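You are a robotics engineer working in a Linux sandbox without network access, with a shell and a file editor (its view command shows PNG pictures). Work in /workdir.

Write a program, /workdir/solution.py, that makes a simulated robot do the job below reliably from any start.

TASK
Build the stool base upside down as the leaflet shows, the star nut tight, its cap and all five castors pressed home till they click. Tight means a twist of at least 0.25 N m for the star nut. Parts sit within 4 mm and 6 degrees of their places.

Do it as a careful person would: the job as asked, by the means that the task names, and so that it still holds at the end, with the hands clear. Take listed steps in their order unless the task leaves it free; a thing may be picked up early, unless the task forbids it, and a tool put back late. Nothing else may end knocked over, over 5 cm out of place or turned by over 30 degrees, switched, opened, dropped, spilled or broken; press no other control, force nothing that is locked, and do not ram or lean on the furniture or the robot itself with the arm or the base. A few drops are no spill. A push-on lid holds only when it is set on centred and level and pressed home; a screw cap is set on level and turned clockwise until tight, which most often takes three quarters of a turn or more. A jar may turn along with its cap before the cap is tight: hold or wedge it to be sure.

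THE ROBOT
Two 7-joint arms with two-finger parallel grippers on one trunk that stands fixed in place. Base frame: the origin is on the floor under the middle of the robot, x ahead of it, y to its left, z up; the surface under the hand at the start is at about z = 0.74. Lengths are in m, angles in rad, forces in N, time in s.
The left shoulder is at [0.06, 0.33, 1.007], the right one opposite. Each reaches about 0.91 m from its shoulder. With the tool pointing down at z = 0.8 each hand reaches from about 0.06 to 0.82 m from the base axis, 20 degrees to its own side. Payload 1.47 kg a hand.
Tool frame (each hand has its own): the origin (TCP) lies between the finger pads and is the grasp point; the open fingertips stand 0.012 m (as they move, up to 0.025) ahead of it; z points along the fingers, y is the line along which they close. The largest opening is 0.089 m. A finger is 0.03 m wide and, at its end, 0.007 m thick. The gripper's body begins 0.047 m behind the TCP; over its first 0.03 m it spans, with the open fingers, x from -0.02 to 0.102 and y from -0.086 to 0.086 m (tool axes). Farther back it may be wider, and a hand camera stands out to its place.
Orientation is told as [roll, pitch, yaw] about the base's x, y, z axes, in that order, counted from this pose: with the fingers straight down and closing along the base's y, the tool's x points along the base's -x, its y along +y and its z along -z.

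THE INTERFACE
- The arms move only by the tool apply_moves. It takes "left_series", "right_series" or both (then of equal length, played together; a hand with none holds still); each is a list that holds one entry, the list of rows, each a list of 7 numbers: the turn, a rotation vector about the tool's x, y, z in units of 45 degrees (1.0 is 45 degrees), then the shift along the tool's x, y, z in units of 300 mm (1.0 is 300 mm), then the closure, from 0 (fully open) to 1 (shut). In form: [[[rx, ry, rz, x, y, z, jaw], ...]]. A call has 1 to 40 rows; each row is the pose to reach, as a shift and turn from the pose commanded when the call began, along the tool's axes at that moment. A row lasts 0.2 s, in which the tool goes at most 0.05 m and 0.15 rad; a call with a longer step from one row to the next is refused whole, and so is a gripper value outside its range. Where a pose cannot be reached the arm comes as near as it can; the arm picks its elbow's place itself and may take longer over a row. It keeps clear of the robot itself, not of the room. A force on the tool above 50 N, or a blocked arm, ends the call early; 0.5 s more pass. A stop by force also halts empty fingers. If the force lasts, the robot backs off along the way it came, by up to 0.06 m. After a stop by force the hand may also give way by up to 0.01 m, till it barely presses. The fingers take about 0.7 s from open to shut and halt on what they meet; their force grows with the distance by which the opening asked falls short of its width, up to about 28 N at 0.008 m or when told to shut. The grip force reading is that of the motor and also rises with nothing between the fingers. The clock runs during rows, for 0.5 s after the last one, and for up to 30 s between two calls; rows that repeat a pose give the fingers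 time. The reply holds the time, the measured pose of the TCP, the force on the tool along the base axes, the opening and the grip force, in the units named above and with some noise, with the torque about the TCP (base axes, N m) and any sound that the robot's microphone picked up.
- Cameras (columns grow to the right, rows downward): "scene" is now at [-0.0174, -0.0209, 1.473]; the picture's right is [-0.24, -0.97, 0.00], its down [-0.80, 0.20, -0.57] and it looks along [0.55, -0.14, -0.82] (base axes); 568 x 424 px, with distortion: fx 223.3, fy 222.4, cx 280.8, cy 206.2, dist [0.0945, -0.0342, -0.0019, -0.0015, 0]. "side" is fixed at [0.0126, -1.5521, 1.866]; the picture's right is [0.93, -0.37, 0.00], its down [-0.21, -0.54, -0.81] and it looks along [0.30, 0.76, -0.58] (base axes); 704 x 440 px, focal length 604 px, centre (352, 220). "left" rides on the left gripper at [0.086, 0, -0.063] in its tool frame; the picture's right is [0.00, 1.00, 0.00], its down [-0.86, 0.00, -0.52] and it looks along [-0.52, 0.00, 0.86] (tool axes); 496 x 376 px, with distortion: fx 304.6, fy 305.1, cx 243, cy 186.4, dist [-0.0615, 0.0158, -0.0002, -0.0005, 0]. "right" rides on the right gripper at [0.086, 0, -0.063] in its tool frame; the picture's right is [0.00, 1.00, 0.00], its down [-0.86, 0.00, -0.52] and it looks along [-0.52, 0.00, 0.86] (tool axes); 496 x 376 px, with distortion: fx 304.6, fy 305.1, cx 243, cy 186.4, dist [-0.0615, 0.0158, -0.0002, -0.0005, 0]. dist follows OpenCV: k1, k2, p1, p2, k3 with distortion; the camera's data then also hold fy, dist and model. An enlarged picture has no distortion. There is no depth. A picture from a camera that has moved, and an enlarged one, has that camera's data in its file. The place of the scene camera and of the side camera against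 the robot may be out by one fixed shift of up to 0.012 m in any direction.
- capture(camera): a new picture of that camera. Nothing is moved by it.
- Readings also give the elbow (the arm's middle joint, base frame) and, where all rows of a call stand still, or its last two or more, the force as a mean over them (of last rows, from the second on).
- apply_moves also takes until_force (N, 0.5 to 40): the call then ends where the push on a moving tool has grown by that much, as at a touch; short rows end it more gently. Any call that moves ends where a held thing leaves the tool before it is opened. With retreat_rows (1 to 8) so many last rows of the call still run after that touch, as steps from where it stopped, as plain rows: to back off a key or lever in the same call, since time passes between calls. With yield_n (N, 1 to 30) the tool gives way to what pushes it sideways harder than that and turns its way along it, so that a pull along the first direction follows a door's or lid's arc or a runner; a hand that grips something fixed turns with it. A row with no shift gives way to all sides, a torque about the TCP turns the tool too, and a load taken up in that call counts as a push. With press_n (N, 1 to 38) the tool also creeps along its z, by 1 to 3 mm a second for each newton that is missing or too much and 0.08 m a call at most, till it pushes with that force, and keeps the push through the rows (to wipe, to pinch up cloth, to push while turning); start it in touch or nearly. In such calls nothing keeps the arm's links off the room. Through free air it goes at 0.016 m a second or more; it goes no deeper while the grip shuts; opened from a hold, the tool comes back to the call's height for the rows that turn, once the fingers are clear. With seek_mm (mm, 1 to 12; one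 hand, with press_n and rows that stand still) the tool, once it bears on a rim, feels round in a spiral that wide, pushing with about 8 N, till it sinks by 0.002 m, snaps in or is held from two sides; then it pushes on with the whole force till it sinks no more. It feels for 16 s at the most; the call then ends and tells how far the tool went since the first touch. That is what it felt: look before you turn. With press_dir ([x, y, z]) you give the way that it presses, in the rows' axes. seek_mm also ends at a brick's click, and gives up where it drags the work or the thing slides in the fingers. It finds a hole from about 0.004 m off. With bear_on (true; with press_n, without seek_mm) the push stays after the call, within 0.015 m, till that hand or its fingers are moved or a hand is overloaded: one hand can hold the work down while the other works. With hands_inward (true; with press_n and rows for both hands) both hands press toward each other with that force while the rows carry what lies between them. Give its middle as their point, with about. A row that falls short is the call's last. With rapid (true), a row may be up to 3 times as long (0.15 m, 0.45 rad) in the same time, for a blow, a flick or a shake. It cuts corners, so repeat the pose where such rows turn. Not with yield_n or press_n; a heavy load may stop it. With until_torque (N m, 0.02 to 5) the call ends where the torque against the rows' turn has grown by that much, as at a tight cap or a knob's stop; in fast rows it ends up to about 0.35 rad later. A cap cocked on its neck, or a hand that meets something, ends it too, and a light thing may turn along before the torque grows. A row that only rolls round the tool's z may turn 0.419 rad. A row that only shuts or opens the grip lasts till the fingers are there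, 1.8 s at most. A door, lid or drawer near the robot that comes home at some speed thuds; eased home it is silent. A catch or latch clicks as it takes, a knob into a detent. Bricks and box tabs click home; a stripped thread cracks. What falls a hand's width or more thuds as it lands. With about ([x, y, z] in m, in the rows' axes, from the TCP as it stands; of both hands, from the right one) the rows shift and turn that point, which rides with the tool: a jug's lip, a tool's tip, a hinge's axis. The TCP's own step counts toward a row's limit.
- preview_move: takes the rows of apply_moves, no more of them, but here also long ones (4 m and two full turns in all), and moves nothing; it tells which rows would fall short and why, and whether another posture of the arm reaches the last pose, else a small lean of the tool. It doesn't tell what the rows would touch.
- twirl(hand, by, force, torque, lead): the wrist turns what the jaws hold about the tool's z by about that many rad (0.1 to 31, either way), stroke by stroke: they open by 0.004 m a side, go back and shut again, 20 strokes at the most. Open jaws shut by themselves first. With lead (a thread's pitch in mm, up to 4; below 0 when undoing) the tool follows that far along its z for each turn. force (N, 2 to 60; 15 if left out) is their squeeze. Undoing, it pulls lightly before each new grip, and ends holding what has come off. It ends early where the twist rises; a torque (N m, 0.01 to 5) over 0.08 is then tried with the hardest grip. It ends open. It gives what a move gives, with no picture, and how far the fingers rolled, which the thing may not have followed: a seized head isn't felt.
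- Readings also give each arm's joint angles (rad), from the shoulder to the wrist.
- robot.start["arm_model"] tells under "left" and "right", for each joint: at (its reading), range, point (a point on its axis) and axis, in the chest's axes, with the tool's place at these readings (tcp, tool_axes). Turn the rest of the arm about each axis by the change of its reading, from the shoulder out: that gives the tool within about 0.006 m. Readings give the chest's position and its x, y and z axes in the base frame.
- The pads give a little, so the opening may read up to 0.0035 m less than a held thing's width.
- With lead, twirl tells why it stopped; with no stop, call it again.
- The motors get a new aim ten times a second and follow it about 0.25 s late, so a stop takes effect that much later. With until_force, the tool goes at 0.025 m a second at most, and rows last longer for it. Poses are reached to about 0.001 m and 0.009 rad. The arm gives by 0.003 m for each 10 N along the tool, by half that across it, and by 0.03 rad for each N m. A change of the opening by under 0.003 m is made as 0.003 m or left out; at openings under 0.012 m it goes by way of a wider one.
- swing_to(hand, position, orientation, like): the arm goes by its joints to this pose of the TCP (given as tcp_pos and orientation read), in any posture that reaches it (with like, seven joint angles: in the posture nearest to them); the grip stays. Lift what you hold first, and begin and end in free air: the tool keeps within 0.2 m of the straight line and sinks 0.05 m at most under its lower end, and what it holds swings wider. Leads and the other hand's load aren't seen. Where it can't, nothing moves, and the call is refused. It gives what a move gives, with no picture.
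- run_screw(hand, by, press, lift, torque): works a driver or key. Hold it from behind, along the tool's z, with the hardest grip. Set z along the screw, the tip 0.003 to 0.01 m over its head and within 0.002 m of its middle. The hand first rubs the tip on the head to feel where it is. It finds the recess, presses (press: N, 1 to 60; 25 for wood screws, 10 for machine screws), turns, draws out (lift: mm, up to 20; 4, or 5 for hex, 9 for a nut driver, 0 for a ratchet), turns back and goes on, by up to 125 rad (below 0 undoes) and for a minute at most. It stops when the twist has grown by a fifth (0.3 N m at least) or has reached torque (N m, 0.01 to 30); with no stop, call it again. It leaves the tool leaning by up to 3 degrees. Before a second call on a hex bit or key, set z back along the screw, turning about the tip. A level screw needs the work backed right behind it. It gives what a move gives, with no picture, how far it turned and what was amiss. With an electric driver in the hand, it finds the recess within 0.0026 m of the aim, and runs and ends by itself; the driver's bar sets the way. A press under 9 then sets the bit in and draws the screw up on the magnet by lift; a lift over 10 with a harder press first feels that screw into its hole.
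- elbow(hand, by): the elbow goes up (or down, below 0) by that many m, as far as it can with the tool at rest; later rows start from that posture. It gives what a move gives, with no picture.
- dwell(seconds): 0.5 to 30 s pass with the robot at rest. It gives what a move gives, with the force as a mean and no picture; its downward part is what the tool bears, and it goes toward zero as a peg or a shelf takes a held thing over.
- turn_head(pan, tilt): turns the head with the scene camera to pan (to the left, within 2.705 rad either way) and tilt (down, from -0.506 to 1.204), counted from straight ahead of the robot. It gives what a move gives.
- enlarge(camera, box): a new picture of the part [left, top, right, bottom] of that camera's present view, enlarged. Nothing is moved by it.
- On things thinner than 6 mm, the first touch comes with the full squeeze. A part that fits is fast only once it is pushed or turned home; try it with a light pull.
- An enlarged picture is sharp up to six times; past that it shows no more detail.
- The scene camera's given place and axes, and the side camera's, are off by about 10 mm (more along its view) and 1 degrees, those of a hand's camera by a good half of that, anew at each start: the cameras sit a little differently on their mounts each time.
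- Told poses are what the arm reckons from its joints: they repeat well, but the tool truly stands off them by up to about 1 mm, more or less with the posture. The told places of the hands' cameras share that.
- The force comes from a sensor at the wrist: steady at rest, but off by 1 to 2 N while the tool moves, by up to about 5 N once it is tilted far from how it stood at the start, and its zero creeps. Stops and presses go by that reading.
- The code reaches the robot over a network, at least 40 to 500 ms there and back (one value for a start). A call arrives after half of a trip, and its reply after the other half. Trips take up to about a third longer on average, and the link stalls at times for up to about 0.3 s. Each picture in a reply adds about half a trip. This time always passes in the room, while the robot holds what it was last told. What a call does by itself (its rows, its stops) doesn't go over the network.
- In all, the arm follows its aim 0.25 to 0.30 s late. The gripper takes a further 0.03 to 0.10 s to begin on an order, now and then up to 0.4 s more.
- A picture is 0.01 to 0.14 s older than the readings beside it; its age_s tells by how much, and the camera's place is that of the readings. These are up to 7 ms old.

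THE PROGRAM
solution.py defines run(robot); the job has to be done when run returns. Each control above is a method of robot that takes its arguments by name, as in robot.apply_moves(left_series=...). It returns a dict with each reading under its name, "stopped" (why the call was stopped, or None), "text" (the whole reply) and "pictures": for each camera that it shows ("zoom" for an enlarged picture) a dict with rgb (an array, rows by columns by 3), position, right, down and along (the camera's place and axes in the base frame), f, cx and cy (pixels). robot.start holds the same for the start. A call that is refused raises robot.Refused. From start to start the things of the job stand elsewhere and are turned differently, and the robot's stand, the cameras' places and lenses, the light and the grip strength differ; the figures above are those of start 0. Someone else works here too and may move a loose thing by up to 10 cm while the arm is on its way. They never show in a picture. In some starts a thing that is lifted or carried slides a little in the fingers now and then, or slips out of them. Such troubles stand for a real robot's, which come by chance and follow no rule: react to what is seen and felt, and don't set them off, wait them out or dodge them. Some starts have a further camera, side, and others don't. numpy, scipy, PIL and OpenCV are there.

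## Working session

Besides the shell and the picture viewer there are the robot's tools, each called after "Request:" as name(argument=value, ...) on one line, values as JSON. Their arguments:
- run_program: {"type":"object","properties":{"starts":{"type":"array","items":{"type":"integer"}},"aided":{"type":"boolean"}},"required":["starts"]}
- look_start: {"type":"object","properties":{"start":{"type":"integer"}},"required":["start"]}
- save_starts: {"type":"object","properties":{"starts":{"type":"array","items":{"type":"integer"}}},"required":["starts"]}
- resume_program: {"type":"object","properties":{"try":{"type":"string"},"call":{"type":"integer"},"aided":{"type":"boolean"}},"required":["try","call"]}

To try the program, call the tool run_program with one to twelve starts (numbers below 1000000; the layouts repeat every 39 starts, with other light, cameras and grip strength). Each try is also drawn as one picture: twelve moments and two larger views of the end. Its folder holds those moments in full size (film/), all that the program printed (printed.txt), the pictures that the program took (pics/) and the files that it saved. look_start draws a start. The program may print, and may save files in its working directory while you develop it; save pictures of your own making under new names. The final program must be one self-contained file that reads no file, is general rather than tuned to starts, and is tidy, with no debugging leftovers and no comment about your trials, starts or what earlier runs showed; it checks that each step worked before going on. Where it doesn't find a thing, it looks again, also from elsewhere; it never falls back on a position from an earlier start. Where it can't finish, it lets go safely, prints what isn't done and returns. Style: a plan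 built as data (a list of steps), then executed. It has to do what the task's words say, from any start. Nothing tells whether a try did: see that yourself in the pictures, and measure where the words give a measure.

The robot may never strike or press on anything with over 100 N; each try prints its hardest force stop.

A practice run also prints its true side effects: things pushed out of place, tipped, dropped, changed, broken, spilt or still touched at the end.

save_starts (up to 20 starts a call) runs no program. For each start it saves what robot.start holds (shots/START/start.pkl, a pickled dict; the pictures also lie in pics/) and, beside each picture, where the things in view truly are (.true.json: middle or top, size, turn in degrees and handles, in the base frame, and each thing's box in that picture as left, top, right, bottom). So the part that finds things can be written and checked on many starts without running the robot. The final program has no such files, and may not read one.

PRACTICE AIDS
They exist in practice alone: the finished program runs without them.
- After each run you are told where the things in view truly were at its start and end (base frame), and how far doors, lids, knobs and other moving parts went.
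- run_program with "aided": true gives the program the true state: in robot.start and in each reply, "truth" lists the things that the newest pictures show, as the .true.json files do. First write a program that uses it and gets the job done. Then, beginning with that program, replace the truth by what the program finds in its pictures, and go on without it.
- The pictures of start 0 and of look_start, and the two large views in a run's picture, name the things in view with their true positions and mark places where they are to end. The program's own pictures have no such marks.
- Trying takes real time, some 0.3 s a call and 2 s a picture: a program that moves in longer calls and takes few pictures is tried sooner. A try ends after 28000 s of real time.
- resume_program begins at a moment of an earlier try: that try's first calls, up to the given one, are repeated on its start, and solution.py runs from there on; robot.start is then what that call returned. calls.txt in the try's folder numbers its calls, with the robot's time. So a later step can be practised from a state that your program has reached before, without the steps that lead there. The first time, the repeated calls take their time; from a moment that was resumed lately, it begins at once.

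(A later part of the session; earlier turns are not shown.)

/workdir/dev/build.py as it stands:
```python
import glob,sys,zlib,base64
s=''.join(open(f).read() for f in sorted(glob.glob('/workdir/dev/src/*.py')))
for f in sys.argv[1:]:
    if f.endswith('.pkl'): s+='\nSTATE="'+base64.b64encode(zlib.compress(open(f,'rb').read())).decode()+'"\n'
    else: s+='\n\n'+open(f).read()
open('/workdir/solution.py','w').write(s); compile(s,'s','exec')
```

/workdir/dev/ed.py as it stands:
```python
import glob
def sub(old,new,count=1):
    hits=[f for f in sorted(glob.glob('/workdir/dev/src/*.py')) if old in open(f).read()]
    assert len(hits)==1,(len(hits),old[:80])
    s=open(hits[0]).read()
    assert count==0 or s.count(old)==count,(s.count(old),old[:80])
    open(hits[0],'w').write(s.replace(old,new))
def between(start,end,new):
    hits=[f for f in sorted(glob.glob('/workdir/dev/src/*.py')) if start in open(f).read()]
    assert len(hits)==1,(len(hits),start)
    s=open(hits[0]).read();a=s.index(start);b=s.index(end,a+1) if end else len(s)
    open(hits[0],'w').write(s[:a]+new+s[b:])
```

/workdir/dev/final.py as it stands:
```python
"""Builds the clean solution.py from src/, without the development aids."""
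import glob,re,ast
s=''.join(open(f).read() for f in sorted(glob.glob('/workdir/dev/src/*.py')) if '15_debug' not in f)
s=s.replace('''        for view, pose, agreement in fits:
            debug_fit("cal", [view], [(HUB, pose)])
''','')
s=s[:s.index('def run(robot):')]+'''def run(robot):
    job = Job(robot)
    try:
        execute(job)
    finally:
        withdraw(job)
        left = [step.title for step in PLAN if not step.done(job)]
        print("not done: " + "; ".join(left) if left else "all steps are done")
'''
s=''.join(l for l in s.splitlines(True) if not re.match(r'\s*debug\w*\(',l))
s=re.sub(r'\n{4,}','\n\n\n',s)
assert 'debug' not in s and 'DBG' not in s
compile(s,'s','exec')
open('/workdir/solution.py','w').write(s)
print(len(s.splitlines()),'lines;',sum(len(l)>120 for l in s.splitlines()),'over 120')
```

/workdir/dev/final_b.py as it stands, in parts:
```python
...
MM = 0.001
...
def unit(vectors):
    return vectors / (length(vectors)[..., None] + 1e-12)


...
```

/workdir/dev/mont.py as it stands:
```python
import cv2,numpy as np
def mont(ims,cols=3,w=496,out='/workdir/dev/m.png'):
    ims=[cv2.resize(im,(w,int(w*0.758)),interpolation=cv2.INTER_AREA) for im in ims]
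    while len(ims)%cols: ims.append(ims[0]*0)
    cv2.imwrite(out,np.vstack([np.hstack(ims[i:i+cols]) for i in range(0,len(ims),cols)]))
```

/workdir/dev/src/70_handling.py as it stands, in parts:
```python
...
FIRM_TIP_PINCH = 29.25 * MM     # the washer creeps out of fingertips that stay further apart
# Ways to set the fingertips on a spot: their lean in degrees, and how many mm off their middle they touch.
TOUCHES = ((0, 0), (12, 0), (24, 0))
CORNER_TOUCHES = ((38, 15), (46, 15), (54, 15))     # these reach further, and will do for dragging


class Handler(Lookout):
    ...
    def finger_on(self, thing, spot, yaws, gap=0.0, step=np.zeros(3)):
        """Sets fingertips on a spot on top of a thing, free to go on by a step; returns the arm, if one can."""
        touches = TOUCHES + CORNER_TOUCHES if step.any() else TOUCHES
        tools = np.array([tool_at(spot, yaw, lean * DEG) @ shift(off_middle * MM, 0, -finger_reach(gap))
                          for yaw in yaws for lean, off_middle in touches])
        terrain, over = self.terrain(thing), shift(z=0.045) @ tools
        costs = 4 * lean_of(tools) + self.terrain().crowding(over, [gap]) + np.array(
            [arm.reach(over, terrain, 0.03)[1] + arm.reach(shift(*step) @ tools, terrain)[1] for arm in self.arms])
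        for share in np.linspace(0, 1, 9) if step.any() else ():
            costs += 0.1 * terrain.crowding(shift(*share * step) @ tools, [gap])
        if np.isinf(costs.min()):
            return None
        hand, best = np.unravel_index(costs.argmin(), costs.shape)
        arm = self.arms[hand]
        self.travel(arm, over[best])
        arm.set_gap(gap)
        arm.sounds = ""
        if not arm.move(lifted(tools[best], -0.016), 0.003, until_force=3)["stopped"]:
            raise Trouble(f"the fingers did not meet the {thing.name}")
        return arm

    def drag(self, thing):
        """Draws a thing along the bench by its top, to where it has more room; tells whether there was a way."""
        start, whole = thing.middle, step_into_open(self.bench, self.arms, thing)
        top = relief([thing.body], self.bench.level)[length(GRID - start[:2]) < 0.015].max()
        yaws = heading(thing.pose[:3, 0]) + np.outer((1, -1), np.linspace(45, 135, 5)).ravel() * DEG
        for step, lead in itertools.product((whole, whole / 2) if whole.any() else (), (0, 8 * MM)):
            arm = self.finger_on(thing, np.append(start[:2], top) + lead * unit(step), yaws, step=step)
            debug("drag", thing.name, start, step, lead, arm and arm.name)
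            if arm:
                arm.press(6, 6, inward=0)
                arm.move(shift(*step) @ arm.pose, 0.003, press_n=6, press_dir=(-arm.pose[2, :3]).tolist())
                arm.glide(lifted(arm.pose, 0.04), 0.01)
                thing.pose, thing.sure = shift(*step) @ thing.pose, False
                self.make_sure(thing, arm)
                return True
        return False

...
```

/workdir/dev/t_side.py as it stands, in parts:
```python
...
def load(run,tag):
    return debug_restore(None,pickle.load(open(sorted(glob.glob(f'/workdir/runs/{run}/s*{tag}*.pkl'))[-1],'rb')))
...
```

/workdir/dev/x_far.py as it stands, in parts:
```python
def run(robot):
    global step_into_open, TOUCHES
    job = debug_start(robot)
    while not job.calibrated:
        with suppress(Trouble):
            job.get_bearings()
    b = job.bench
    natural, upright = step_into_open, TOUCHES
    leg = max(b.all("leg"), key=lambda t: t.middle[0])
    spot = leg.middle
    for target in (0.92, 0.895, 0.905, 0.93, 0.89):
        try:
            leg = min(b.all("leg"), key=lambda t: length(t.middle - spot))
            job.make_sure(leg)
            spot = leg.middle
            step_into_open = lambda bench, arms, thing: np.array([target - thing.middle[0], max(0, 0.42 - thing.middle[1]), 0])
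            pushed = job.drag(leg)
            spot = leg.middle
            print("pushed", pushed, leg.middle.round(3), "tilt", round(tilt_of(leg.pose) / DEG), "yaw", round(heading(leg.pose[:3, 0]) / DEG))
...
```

```bash
cd /workdir; for r in 354 315; do echo == $r; grep -v "look\|SWING\|^way\|swing\|^found" runs/034_start$r/log.txt | grep "drag\|press_n\|examine\|until_force" | sed "s/'press_dir': \[[^]]*\]//; s/M \[[^]]*\]//; s/gap.*//" | cut -c1-200; done
```

```text
== 354
    #47 t=112.1 l apply {'until_force': 3} [0.8432, 0.4248, 0.7988] F [0.1, 1.1, 1.3]  
drag leg [0.8492 0.4236 0.7585] [0.0708 0.     0.    ] 0 left
    #48 t=114.4 l apply {'press_n': 6, } [0.8436, 0.424, 0.7988] F [-0.8, 1.2, 6.0]  
    #49 t=120.1 l apply {'press_n': 6, } [0.915, 0.4238, 0.7986] F [-1.9, 1.2, 6.4]  
examine leg [0.9203 0.4219 0.7586] 0 0.6564
    #61 t=143.4 l apply {'until_force': 3} [0.9131, 0.4244, 0.7986] F [-0.2, 0.9, 1.3]  
drag leg [0.9203 0.4219 0.7586] [-0.0979 -0.0205  0.    ] 0 left
    #62 t=145.6 l apply {'press_n': 6, } [0.9141, 0.4244, 0.7986] F [-0.7, 1.2, 5.9]  
    #63 t=153.3 l apply {'press_n': 6, } [0.8178, 0.4042, 0.7666] F [2.6, 1.6, 5.7]  
examine leg [0.8299 0.3794 0.7548] 90 0.09298
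examine leg [0.904  0.4181 0.7548] 90 0.5596
    #105 t=253.5 l apply {'until_force': 3} [0.9008, 0.4178, 0.7965] F [0.5, 0.9, 1.7]  
drag leg [0.904  0.4181 0.7548] [-0.009   0.0019  0.    ] 0 left
    #106 t=255.6 l apply {'press_n': 6, } [0.9015, 0.4175, 0.7964] F [-0.5, 0.9, 5.7]  
    #107 t=257.4 l apply {'press_n': 6, } [0.8931, 0.4198, 0.7964] F [1.3, 0.7, 6.2]  
examine leg [0.8953 0.4196 0.7547] 90 0.5546
    #121 t=281.0 l apply {'until_force': 3} [0.8923, 0.4198, 0.7964] F [-0.2, 1.4, 1.9]  
drag leg [0.8953 0.4196 0.7547] [-0.0985 -0.0175  0.    ] 0 left
    #122 t=283.1 l apply {'press_n': 6, } [0.8931, 0.4197, 0.7964] F [-0.7, 0.7, 6.1]  
    #123 t=290.8 l apply {'press_n': 6, } [0.7959, 0.4027, 0.7966] F [1.7, 1.6, 6.2]  
examine leg [0.7987 0.4022 0.7548] 90 0.5733
    #135 t=314.3 l apply {'until_force': 3} [0.7961, 0.4027, 0.7968] F [0.4, 1.3, 1.4]  
drag leg [0.7987 0.4022 0.7548] [0.1063 0.0178 0.    ] 0 left
    #136 t=316.5 l apply {'press_n': 6, } [0.7967, 0.4023, 0.7966] F [-1.0, 1.0, 6.7]  
    #137 t=324.6 l apply {'press_n': 6, } [0.9033, 0.4197, 0.7964] F [-1.2, 0.4, 6.8]  
examine leg [0.9053 0.42   0.7548] 90 0.5504
    #151 t=348.7 l apply {'until_force': 3} [0.9025, 0.4194, 0.7969] F [0.2, 1.3, 1.7]  
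drag leg [0.9053 0.42   0.7548] [-0.0992 -0.0126  0.    ] 0 left
    #152 t=350.8 l apply {'press_n': 6, } [0.9037, 0.4192, 0.7966] F [0.0, 1.3, 5.7]  
    #153 t=358.5 l apply {'press_n': 6, } [0.8055, 0.4063, 0.7967] F [2.2, 1.5, 6.1]  
examine leg [0.8069 0.4062 0.7548] 90 0.5332
    #165 t=382.7 l apply {'until_force': 3} [0.8007, 0.406, 0.7959] F [0.1, 1.6, 1.9]  
drag leg [0.8069 0.4062 0.7548] [0.1231 0.0138 0.    ] 0 left
    #166 t=384.9 l apply {'press_n': 6, } [0.8011, 0.406, 0.7958] F [0.0, 0.8, 6.0]  
    #167 t=393.6 l apply {'press_n': 6, } [0.9243, 0.4198, 0.7956] F [-1.5, 0.7, 5.8]  
examine leg [ 0.8021 -0.6111  0.7547] 90 0.4793
examine leg [ 0.7887 -0.6114  0.7547] 90 0.4879
examine leg [ 0.7707 -0.6113  0.7548] 90 0.5084
    #212 t=536.9 l apply {'until_force': 3} [0.6093, 0.4022, 0.7998] F [-0.2, 1.1, 1.6]  
drag leg [0.6125 0.402  0.7586] [0.2775 0.018  0.    ] 0 left
    #213 t=539.0 l apply {'press_n': 6, } [0.6095, 0.4018, 0.7997] F [-1.2, 1.3, 5.1]  
    #214 t=547.8 l apply {'press_n': 6, } [0.887, 0.4203, 0.7992] F [-2.1, 0.7, 6.7]  
examine leg [0.9136 0.4141 0.7552] 177 0.09274
== 315
    #47 t=100.7 l apply {'until_force': 3} [0.8415, 0.4271, 0.7989] F [0.1, 0.1, 0.6]  
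drag leg [0.848  0.4281 0.759 ] [0.072 0.    0.   ] 0 left
    #48 t=102.7 l apply {'press_n': 6, } [0.8419, 0.4271, 0.7988] F [-1.4, -0.4, 6.5]  
    #49 t=108.4 l apply {'press_n': 6, } [0.9141, 0.428, 0.799] F [-2.5, -0.2, 6.3]  
examine leg [0.9188 0.4274 0.7594] 0 0.7211
    #61 t=128.1 l apply {'until_force': 3} [0.9131, 0.4245, 0.7993] F [0.3, -0.2, 0.9]  
drag leg [0.9188 0.4274 0.7594] [-0.0993 -0.0115  0.    ] 0 left
    #62 t=130.1 l apply {'press_n': 6, } [0.9133, 0.4246, 0.7991] F [-1.4, 0.5, 5.9]  
    #63 t=137.8 l apply {'press_n': 6, } [0.8152, 0.4127, 0.7993] F [1.9, 0.4, 5.5]  
examine leg [0.8203 0.4142 0.7594] 0 0.7142
    #75 t=160.3 l apply {'until_force': 3} [0.8175, 0.415, 0.7996] F [-0.2, 0.4, 0.4]  
drag leg [0.8203 0.4142 0.7594] [0.0747 0.0058 0.    ] 0 left
    #76 t=162.4 l apply {'press_n': 6, } [0.8182, 0.4148, 0.7994] F [-1.7, 0.2, 6.2]  
    #77 t=168.2 l apply {'press_n': 6, } [0.8929, 0.4205, 0.7995] F [-1.7, 0.5, 6.3]  
examine leg [0.8955 0.4195 0.7594] 0 0.7198
    #89 t=187.4 l apply {'until_force': 3} [0.8927, 0.419, 0.7998] F [-0.2, 0.2, 0.3]  
drag leg [0.8955 0.4195 0.7594] [-0.0995 -0.0097  0.    ] 0 left
    #90 t=189.5 l apply {'press_n': 6, } [0.8942, 0.4192, 0.7997] F [-2.2, -0.3, 6.6]  
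    #91 t=197.1 l apply {'press_n': 6, } [0.7974, 0.4099, 0.7674] F [3.4, 0.0, 6.0]  
examine leg [0.7832 0.3979 0.7556] 177 0.1518
    #126 t=284.9 l apply {'until_force': 3} [0.9027, 0.4273, 0.7994] F [-0.6, 0.1, 0.8]  
drag leg [0.9051 0.4269 0.7589] [-0.0001  0.      0.    ] 0 left
    #127 t=286.9 l apply {'press_n': 6, } [0.9035, 0.4274, 0.7993] F [-1.9, 0.8, 5.7]  
    #128 t=287.9 l apply {'press_n': 6, } [0.9036, 0.4274, 0.7993] F [-2.4, 0.6, 6.3]  
examine leg [0.9068 0.426  0.7594] 0 0.7019
    #140 t=307.5 l apply {'until_force': 3} [0.9036, 0.4267, 0.7997] F [-0.2, 0.5, 0.5]  
drag leg [0.9068 0.426  0.7594] [-0.0997 -0.0081  0.    ] 0 left
    #141 t=309.6 l apply {'press_n': 6, } [0.9044, 0.4268, 0.7995] F [-2.3, 0.1, 6.0]  
    #142 t=317.2 l apply {'press_n': 6, } [0.8077, 0.419, 0.7674] F [3.3, 0.3, 6.2]  
examine leg [0.7907 0.434  0.7555] 177 0.1699
examine leg [0.8256 0.6051 0.755 ] 90 0.5395
examine leg [ 0.8121 -0.5881  0.7552] 90 0.3915
examine leg [ 0.7758 -0.5752  0.7552] 90 0.3155
    #194 t=468.0 l apply {'until_force': 3} [0.6036, 0.4057, 0.7992] F [-0.3, 0.3, 0.6]  
drag leg [0.6105 0.4049 0.7593] [0.3195 0.0151 0.    ] 0 left
    #195 t=470.0 l apply {'press_n': 6, } [0.6036, 0.4057, 0.7991] F [-0.2, 0.4, 5.3]  
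    #196 t=478.7 l apply {'press_n': 6, } [0.9236, 0.4219, 0.7991] F [-1.9, 0.2, 6.5]  
examine leg [0.9284 0.4205 0.7594] 0 0.6646
    #211 t=503.3 l apply {'until_force': 3} [0.9211, 0.4212, 0.799] F [-0.1, 0.1, 0.9]  
drag leg [0.9284 0.4205 0.7594] [-0.0998 -0.0058  0.    ] 0 left
    #212 t=505.3 l apply {'press_n': 6, } [0.9221, 0.4214, 0.7987] F [-2.0, 0.9, 5.9]  
    #213 t=513.0 l apply {'press_n': 6, } [0.825, 0.4149, 0.7667] F [3.0, -0.1, 5.9]  
examine leg [0.8254 0.4016 0.7552] 90 0.1878
examine leg [0.9103 0.4169 0.7554] 90 0.6006
    #254 t=619.6 l apply {'until_force': 3} [0.9069, 0.4155, 0.7969] F [-0.1, 0.7, 1.0]  
drag leg [0.9103 0.4169 0.7554] [-0.0203  0.0031  0.    ] 0 left
    #255 t=621.6 l apply {'press_n': 6, } [0.9083, 0.4158, 0.7968] F [-1.6, 0.7, 6.2]  
    #256 t=623.9 l apply {'press_n': 6, } [0.8883, 0.4184, 0.7968] F [1.3, 0.0, 5.5]  
examine leg [0.8904 0.4207 0.7555] 90 0.6023
    #270 t=659.1 l apply {'until_force': 3} [0.887, 0.4213, 0.7967] F [0.2, 0.3, 0.9]  
drag leg [0.8904 0.4207 0.7555] [-0.0982  0.0191  0.    ] 0 left
    #271 t=661.2 l apply {'press_n': 6, } [0.8878, 0.4214, 0.7967] F [-1.4, 0.1, 6.0]  
    #272 t=668.8 l apply {'press_n': 6, } [0.7913, 0.4397, 0.7966] F [1.3, -0.2, 6.4]  
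examine leg [0.7934 0.4383 0.7555] 90 0.6638
```

```bash
cd /workdir/dev; cat > e14.py <<'E'
from ed import *
sub('''# Ways to set the fingertips on a spot: their lean in degrees, and how many mm off their middle they touch.
TOUCHES = ((0, 0), (12, 0), (24, 0))
CORNER_TOUCHES = ((38, 15), (46, 15), (54, 15))     # these reach further, and will do for dragging
''','''# Ways to set the fingertips on a spot: their lean in degrees, and how many mm off their middle the spot lies.
PRESSING = ((0, 0), (12, 0), (24, 0))
DRAGGING = ((0, 0), (12, 15), (24, 15), (38, 15), (46, 15), (54, 15))
''')
sub('''        touches = TOUCHES + CORNER_TOUCHES if step.any() else TOUCHES
''','')
sub('''for yaw in yaws for lean, off_middle in touches])''','''for yaw in yaws for lean, off_middle in (DRAGGING if step.any() else PRESSING)])''')
sub('''        for step, lead in itertools.product((whole, whole / 2) if whole.any() else (), (0, 8 * MM)):
            arm = self.finger_on(thing, np.append(start[:2], top) + lead * unit(step), yaws, step=step)
''','''        leads = (-8, -4, 0, 8) if thing.name == "leg" else (0, 8)       # touched behind its middle, a leg does not tip
        for step, lead in itertools.product((whole, whole / 2) if whole.any() else (), leads):
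            arm = self.finger_on(thing, np.append(start[:2], top) + lead * MM * unit(step), yaws, step=step)
''')
E
python3 e14.py; sed -i 's/global step_into_open, TOUCHES/global step_into_open/; s/natural, upright = step_into_open, TOUCHES/natural = step_into_open/; s/(0.92, 0.895, 0.905, 0.93, 0.89)/(0.92, 0.895, 0.905, 0.89, 0.925)/' x_far.py; python3 build.py x_far.py
```

```text
(no output)
```

Request:
run_program(starts=[354,315], aided=true)

```text
start 354: the program ran to its end; ended at 424 s after 187 calls; force stops 0; side effects: none; picture: runs/035_start354/film.png
truly, at the start (base frame, m): base hub middle [0.527, 0.017, 0.778], turned -76.0 degrees; base leg middle [0.372, 0.35, 0.759], turned -93.0 degrees; base leg middle [0.448, 0.158, 0.759], turned -176.0 degrees; base leg middle [0.426, 0.385, 0.759], turned 88.0 degrees; base leg middle [0.849, 0.425, 0.759], turned 84.0 degrees; base leg middle [0.612, 0.403, 0.759], turned 110.0 degrees; clamp plate middle [0.729, -0.33, 0.747], turned 82.0 degrees; hub washer middle [0.707, 0.236, 0.759], turned -102.0 degrees; star nut middle [0.626, 0.181, 0.747], turned -103.0 degrees; grey castor middle [0.602, -0.165, 0.764], turned -84.0 degrees; grey castor middle [0.43, -0.46, 0.764], turned 30.0 degrees; grey castor middle [0.66, 0.056, 0.764], turned 157.0 degrees; grey castor middle [0.418, -0.102, 0.764], turned 91.0 degrees; grey castor middle [0.658, -0.468, 0.764], turned -38.0 degrees; castor block middle [0.496, -0.325, 0.754], turned -90.0 degrees
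truly, at the end (base frame, m): base hub middle [0.527, 0.017, 0.778], turned -76.0 degrees; base leg middle [0.372, 0.35, 0.759], turned -93.0 degrees; base leg middle [0.448, 0.158, 0.759], turned -176.0 degrees; base leg middle [0.426, 0.385, 0.759], turned 88.0 degrees; base leg middle [0.824, 0.407, 0.759], turned 93.0 degrees; base leg middle [0.612, 0.403, 0.759], turned 110.0 degrees; clamp plate middle [0.729, -0.33, 0.747], turned 82.0 degrees; hub washer middle [0.707, 0.236, 0.759], turned -102.0 degrees; star nut middle [0.626, 0.181, 0.747], turned -103.0 degrees; thread cap middle [0.702, 0.479, 0.746], turned 116.0 degrees; grey castor middle [0.602, -0.165, 0.764], turned -84.0 degrees; grey castor middle [0.43, -0.46, 0.764], turned 30.0 degrees; grey castor middle [0.66, 0.056, 0.764], turned 157.0 degrees; grey castor middle [0.418, -0.102, 0.764], turned 91.0 degrees; grey castor middle [0.658, -0.468, 0.764], turned -38.0 degrees; castor block middle [0.496, -0.325, 0.754], turned -90.0 degrees
pushed True [0.921 0.423 0.759] tilt 0 yaw 87
  pulled True [0.824 0.402 0.759] tilt 0 yaw 84
pushed True [0.895 0.42  0.759] tilt 0 yaw 92
  pulled True [0.797 0.404 0.759] tilt 0 yaw 86
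pushed True [0.904 0.419 0.759] tilt 0 yaw 94
  pulled True [0.807 0.4   0.759] tilt 0 yaw 87
pushed True [0.891 0.419 0.759] tilt 0 yaw 88
  pulled True [0.794 0.396 0.759] tilt 0 yaw 92
pushed True [0.923 0.418 0.759] tilt 0 yaw 98
  pulled True [0.824 0.405 0.759] tilt 0 yaw 93

start 315: the program ran to its end; ended at 403 s after 187 calls; force stops 0; side effects: none; picture: runs/035_start315/film.png
truly, at the start (base frame, m): base hub middle [0.527, 0.017, 0.778], turned -75.0 degrees; base leg middle [0.372, 0.35, 0.759], turned -93.0 degrees; base leg middle [0.448, 0.158, 0.759], turned -176.0 degrees; base leg middle [0.426, 0.385, 0.759], turned 88.0 degrees; base leg middle [0.849, 0.425, 0.759], turned 84.0 degrees; base leg middle [0.612, 0.403, 0.759], turned 110.0 degrees; clamp plate middle [0.729, -0.33, 0.747], turned 82.0 degrees; hub washer middle [0.707, 0.236, 0.759], turned -102.0 degrees; star nut middle [0.626, 0.181, 0.747], turned -103.0 degrees; thread cap middle [0.702, 0.479, 0.746], turned 116.0 degrees; grey castor middle [0.602, -0.165, 0.764], turned -84.0 degrees; grey castor middle [0.43, -0.46, 0.764], turned 30.0 degrees; grey castor middle [0.66, 0.056, 0.764], turned 157.0 degrees; grey castor middle [0.418, -0.102, 0.764], turned 91.0 degrees; grey castor middle [0.658, -0.468, 0.764], turned -38.0 degrees; castor block middle [0.496, -0.325, 0.754], turned -90.0 degrees
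truly, at the end (base frame, m): base hub middle [0.527, 0.017, 0.778], turned -75.0 degrees; base leg middle [0.372, 0.35, 0.759], turned -93.0 degrees; base leg middle [0.448, 0.158, 0.759], turned -176.0 degrees; base leg middle [0.426, 0.385, 0.759], turned 88.0 degrees; base leg middle [0.827, 0.403, 0.759], turned 84.0 degrees; base leg middle [0.612, 0.403, 0.759], turned 110.0 degrees; clamp plate middle [0.729, -0.33, 0.747], turned 82.0 degrees; hub washer middle [0.707, 0.236, 0.759], turned -102.0 degrees; star nut middle [0.626, 0.181, 0.747], turned -103.0 degrees; thread cap middle [0.702, 0.479, 0.746], turned 116.0 degrees; grey castor middle [0.602, -0.165, 0.764], turned -84.0 degrees; grey castor middle [0.43, -0.46, 0.764], turned 30.0 degrees; grey castor middle [0.66, 0.056, 0.764], turned 157.0 degrees; grey castor middle [0.418, -0.102, 0.764], turned 91.0 degrees; grey castor middle [0.658, -0.468, 0.764], turned -38.0 degrees; castor block middle [0.496, -0.325, 0.754], turned -90.0 degrees
pushed True [0.918 0.428 0.759] tilt 0 yaw 94
  pulled True [0.821 0.408 0.759] tilt 0 yaw 89
pushed True [0.895 0.418 0.759] tilt 0 yaw 88
  pulled True [0.799 0.397 0.759] tilt 0 yaw 85
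pushed True [0.905 0.419 0.759] tilt 0 yaw 80
  pulled True [0.809 0.396 0.759] tilt 0 yaw 82
pushed True [0.891 0.42  0.759] tilt 0 yaw 84
  pulled True [0.795 0.392 0.759] tilt 0 yaw 82
pushed True [0.925 0.419 0.759] tilt 0 yaw 83
  pulled True [0.825 0.404 0.759] tilt 0 yaw 84
```

```bash
cd /workdir; grep -h "^TROUBLE" runs/0{22,23,25,30}_*/log.txt | sed 's/^TROUBLE //' | cut -c1-110 | sort | uniq -c | sort -rn; grep -B4 "^TROUBLE.*base is not where" runs/0{22,23,25,30}_*/log.txt | cut -c1-220
```

```text
     12 drop the five legs into the hub the leg slipped out of the fingers 
      9 drop the five legs into the hub the leg is not in the fingers as it was taken 
      8 drop the five legs into the hub the leg is no longer where it was 
      7 lay the washer on the plate no washer was found 
      4 press the five castors home the right hand cannot reach its goal 
      4 find the parts the hub was not seen well enough to calibrate on 
      3 press the five castors home the left hand did not get where it was sent (out of reach) 
      2 press the five castors home the right hand did not get where it was sent (out of reach) 
      2 press the five castors home the fingers did not close on the castor 
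      2 press the five castors home the castor slipped out of the fingers 
      2 press the cap home the cap is not seen in its place 
      2 lay the washer on the plate the washer slipped out of the fingers 
      2 lay the washer on the plate the fingers did not close on the washer 
      2 lay the clamp plate over the stud the plate slipped out of the fingers 
      2 drop the five legs into the hub the fingers met something on their way down to the leg 
      2 drop the five legs into the hub the fingers did not close on the leg 
      1 set the star nut on the stud the nut slipped out of the fingers 
      1 set the hub where the base has room the plate is no longer where it was 
      1 set the hub where the base has room the nut slipped out of the fingers 
      1 set the hub where the base has room the leg is no longer where it was 
      1 set the hub where the base has room the hub slipped out of the fingers 
      1 set the hub where the base has room the castor slipped out of the fingers 
      1 set the hub where the base has room the castor is no longer where it was 
      1 screw the star nut tight the nut is not seen on the stud 
      1 screw the star nut tight the nut did not come down tight 
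      1 press the five castors home the castor is not where it was seen 
      1 press the five castors home the castor is not seen in its place 
      1 press the five castors home the castor is not in the fingers as it was taken 
      1 press the five castors home the castor is no longer where it was 
      1 press the five castors home the castor did not go in 
      1 press the five castors home a leg is not where it was fitted 
      1 press the cap home the cap is not in the fingers as it was taken 
      1 lay the washer on the plate the washer does not go home 
      1 lay the washer on the plate the washer did not go in 
      1 lay the clamp plate over the stud the fingers met something on their way down to the plate 
      1 lay the clamp plate over the stud the base is not where it was seen 
      1 drop the five legs into the hub the leg did not go in 
      1 drop the five legs into the hub the base is not where it was seen 
runs/022_start222/log.txt-    #252 t=596.8 r apply {'until_force': 7} [0.5805, -0.1, 0.8568] F [-0.3, -0.3, -2.8] M [0.05, -0.01, 0.02] gap 0.0391 27.6  
runs/022_start222/log.txt-    #253 look r [ 0.1 -0.3  0.1 -2.7 -1.7 -1.5]
runs/022_start222/log.txt-load [-0.  0.  0. -0.  0.  0.] 0.7924 0.7724
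runs/022_start222/log.txt-core [ 0.  0.  0. -0.  0.  0.] 0
runs/022_start222/log.txt:TROUBLE lay the clamp plate over the stud the base is not where it was seen 
--
runs/023_start244/log.txt-    #192 t=480.7 l apply  [0.3523, 0.1229, 0.8214] F [-0.1, -0.4, -0.8] M [0.09, 0.01, 0.01] gap 0.0281 27.3  
runs/023_start244/log.txt-    #193 look l [-0.1  0.6  0.3 -0.9 -0.6 -0.3]
runs/023_start244/log.txt-load [  0.43  -0.2   -0.29  -3.94 -12.2    5.62] 0.688 0.5578
runs/023_start244/log.txt-core [  1.86  -0.9    0.    -0.01  -0.   -16.26] 0.1123
runs/023_start244/log.txt:TROUBLE drop the five legs into the hub the base is not where it was seen 
```

```bash
cd /workdir/dev; python3 - <<'E'
import glob,json,numpy as np,cv2
from mont import mont
ims=[]
for run in ('032_start377','032_start362'):
    fs=sorted(glob.glob(f'/workdir/runs/{run}/pics/*_zoom.json'));J=[json.load(open(f)) for f in fs]
    hi=[j['position'][2]>1.12 for j in J]
    st=[i for i in range(5,len(J)) if hi[i] and not hi[i-1]]
    print(run,[fs[i][-13:-10] for i in st])
    i=st[0] if run.endswith('377') else st[-1]
    for k in range(i-4,i):
        im=cv2.imread(fs[k].replace('.json','.png'));cv2.putText(im,run[-3:]+' '+fs[k][-13:-10],(3,24),0,0.8,(0,255,255),2);ims.append(im)
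mont(ims,4,w=380)
E
```

```text
032_start377 ['297', '599']
032_start362 ['114', '419']
```

View /workdir/dev/m.png

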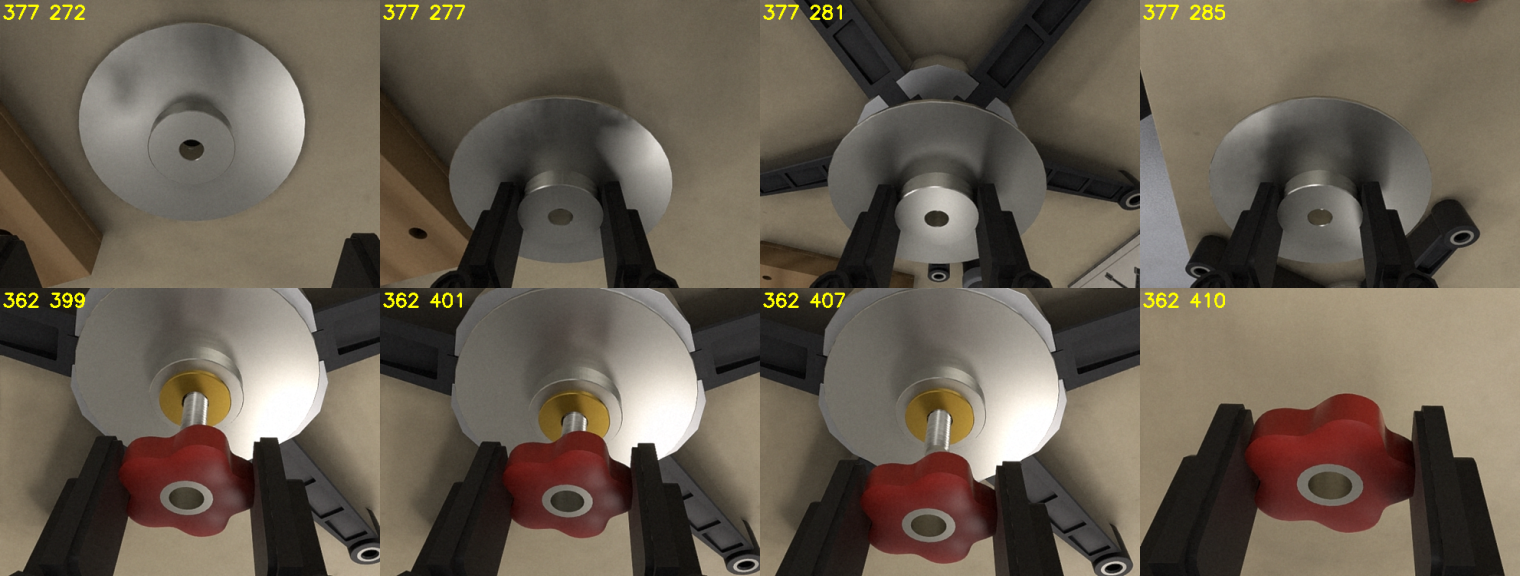

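```bash
cd /workdir/dev; python3 final.py; python3 lint.py; cp ../solution.py final_c.py; python3 build.py; df -h /workdir | tail -1
```

```text
2471 lines; 0 over 120
'ft else "all steps are done")\n'
/dev/vda        252G   13G   69G  16% /
```

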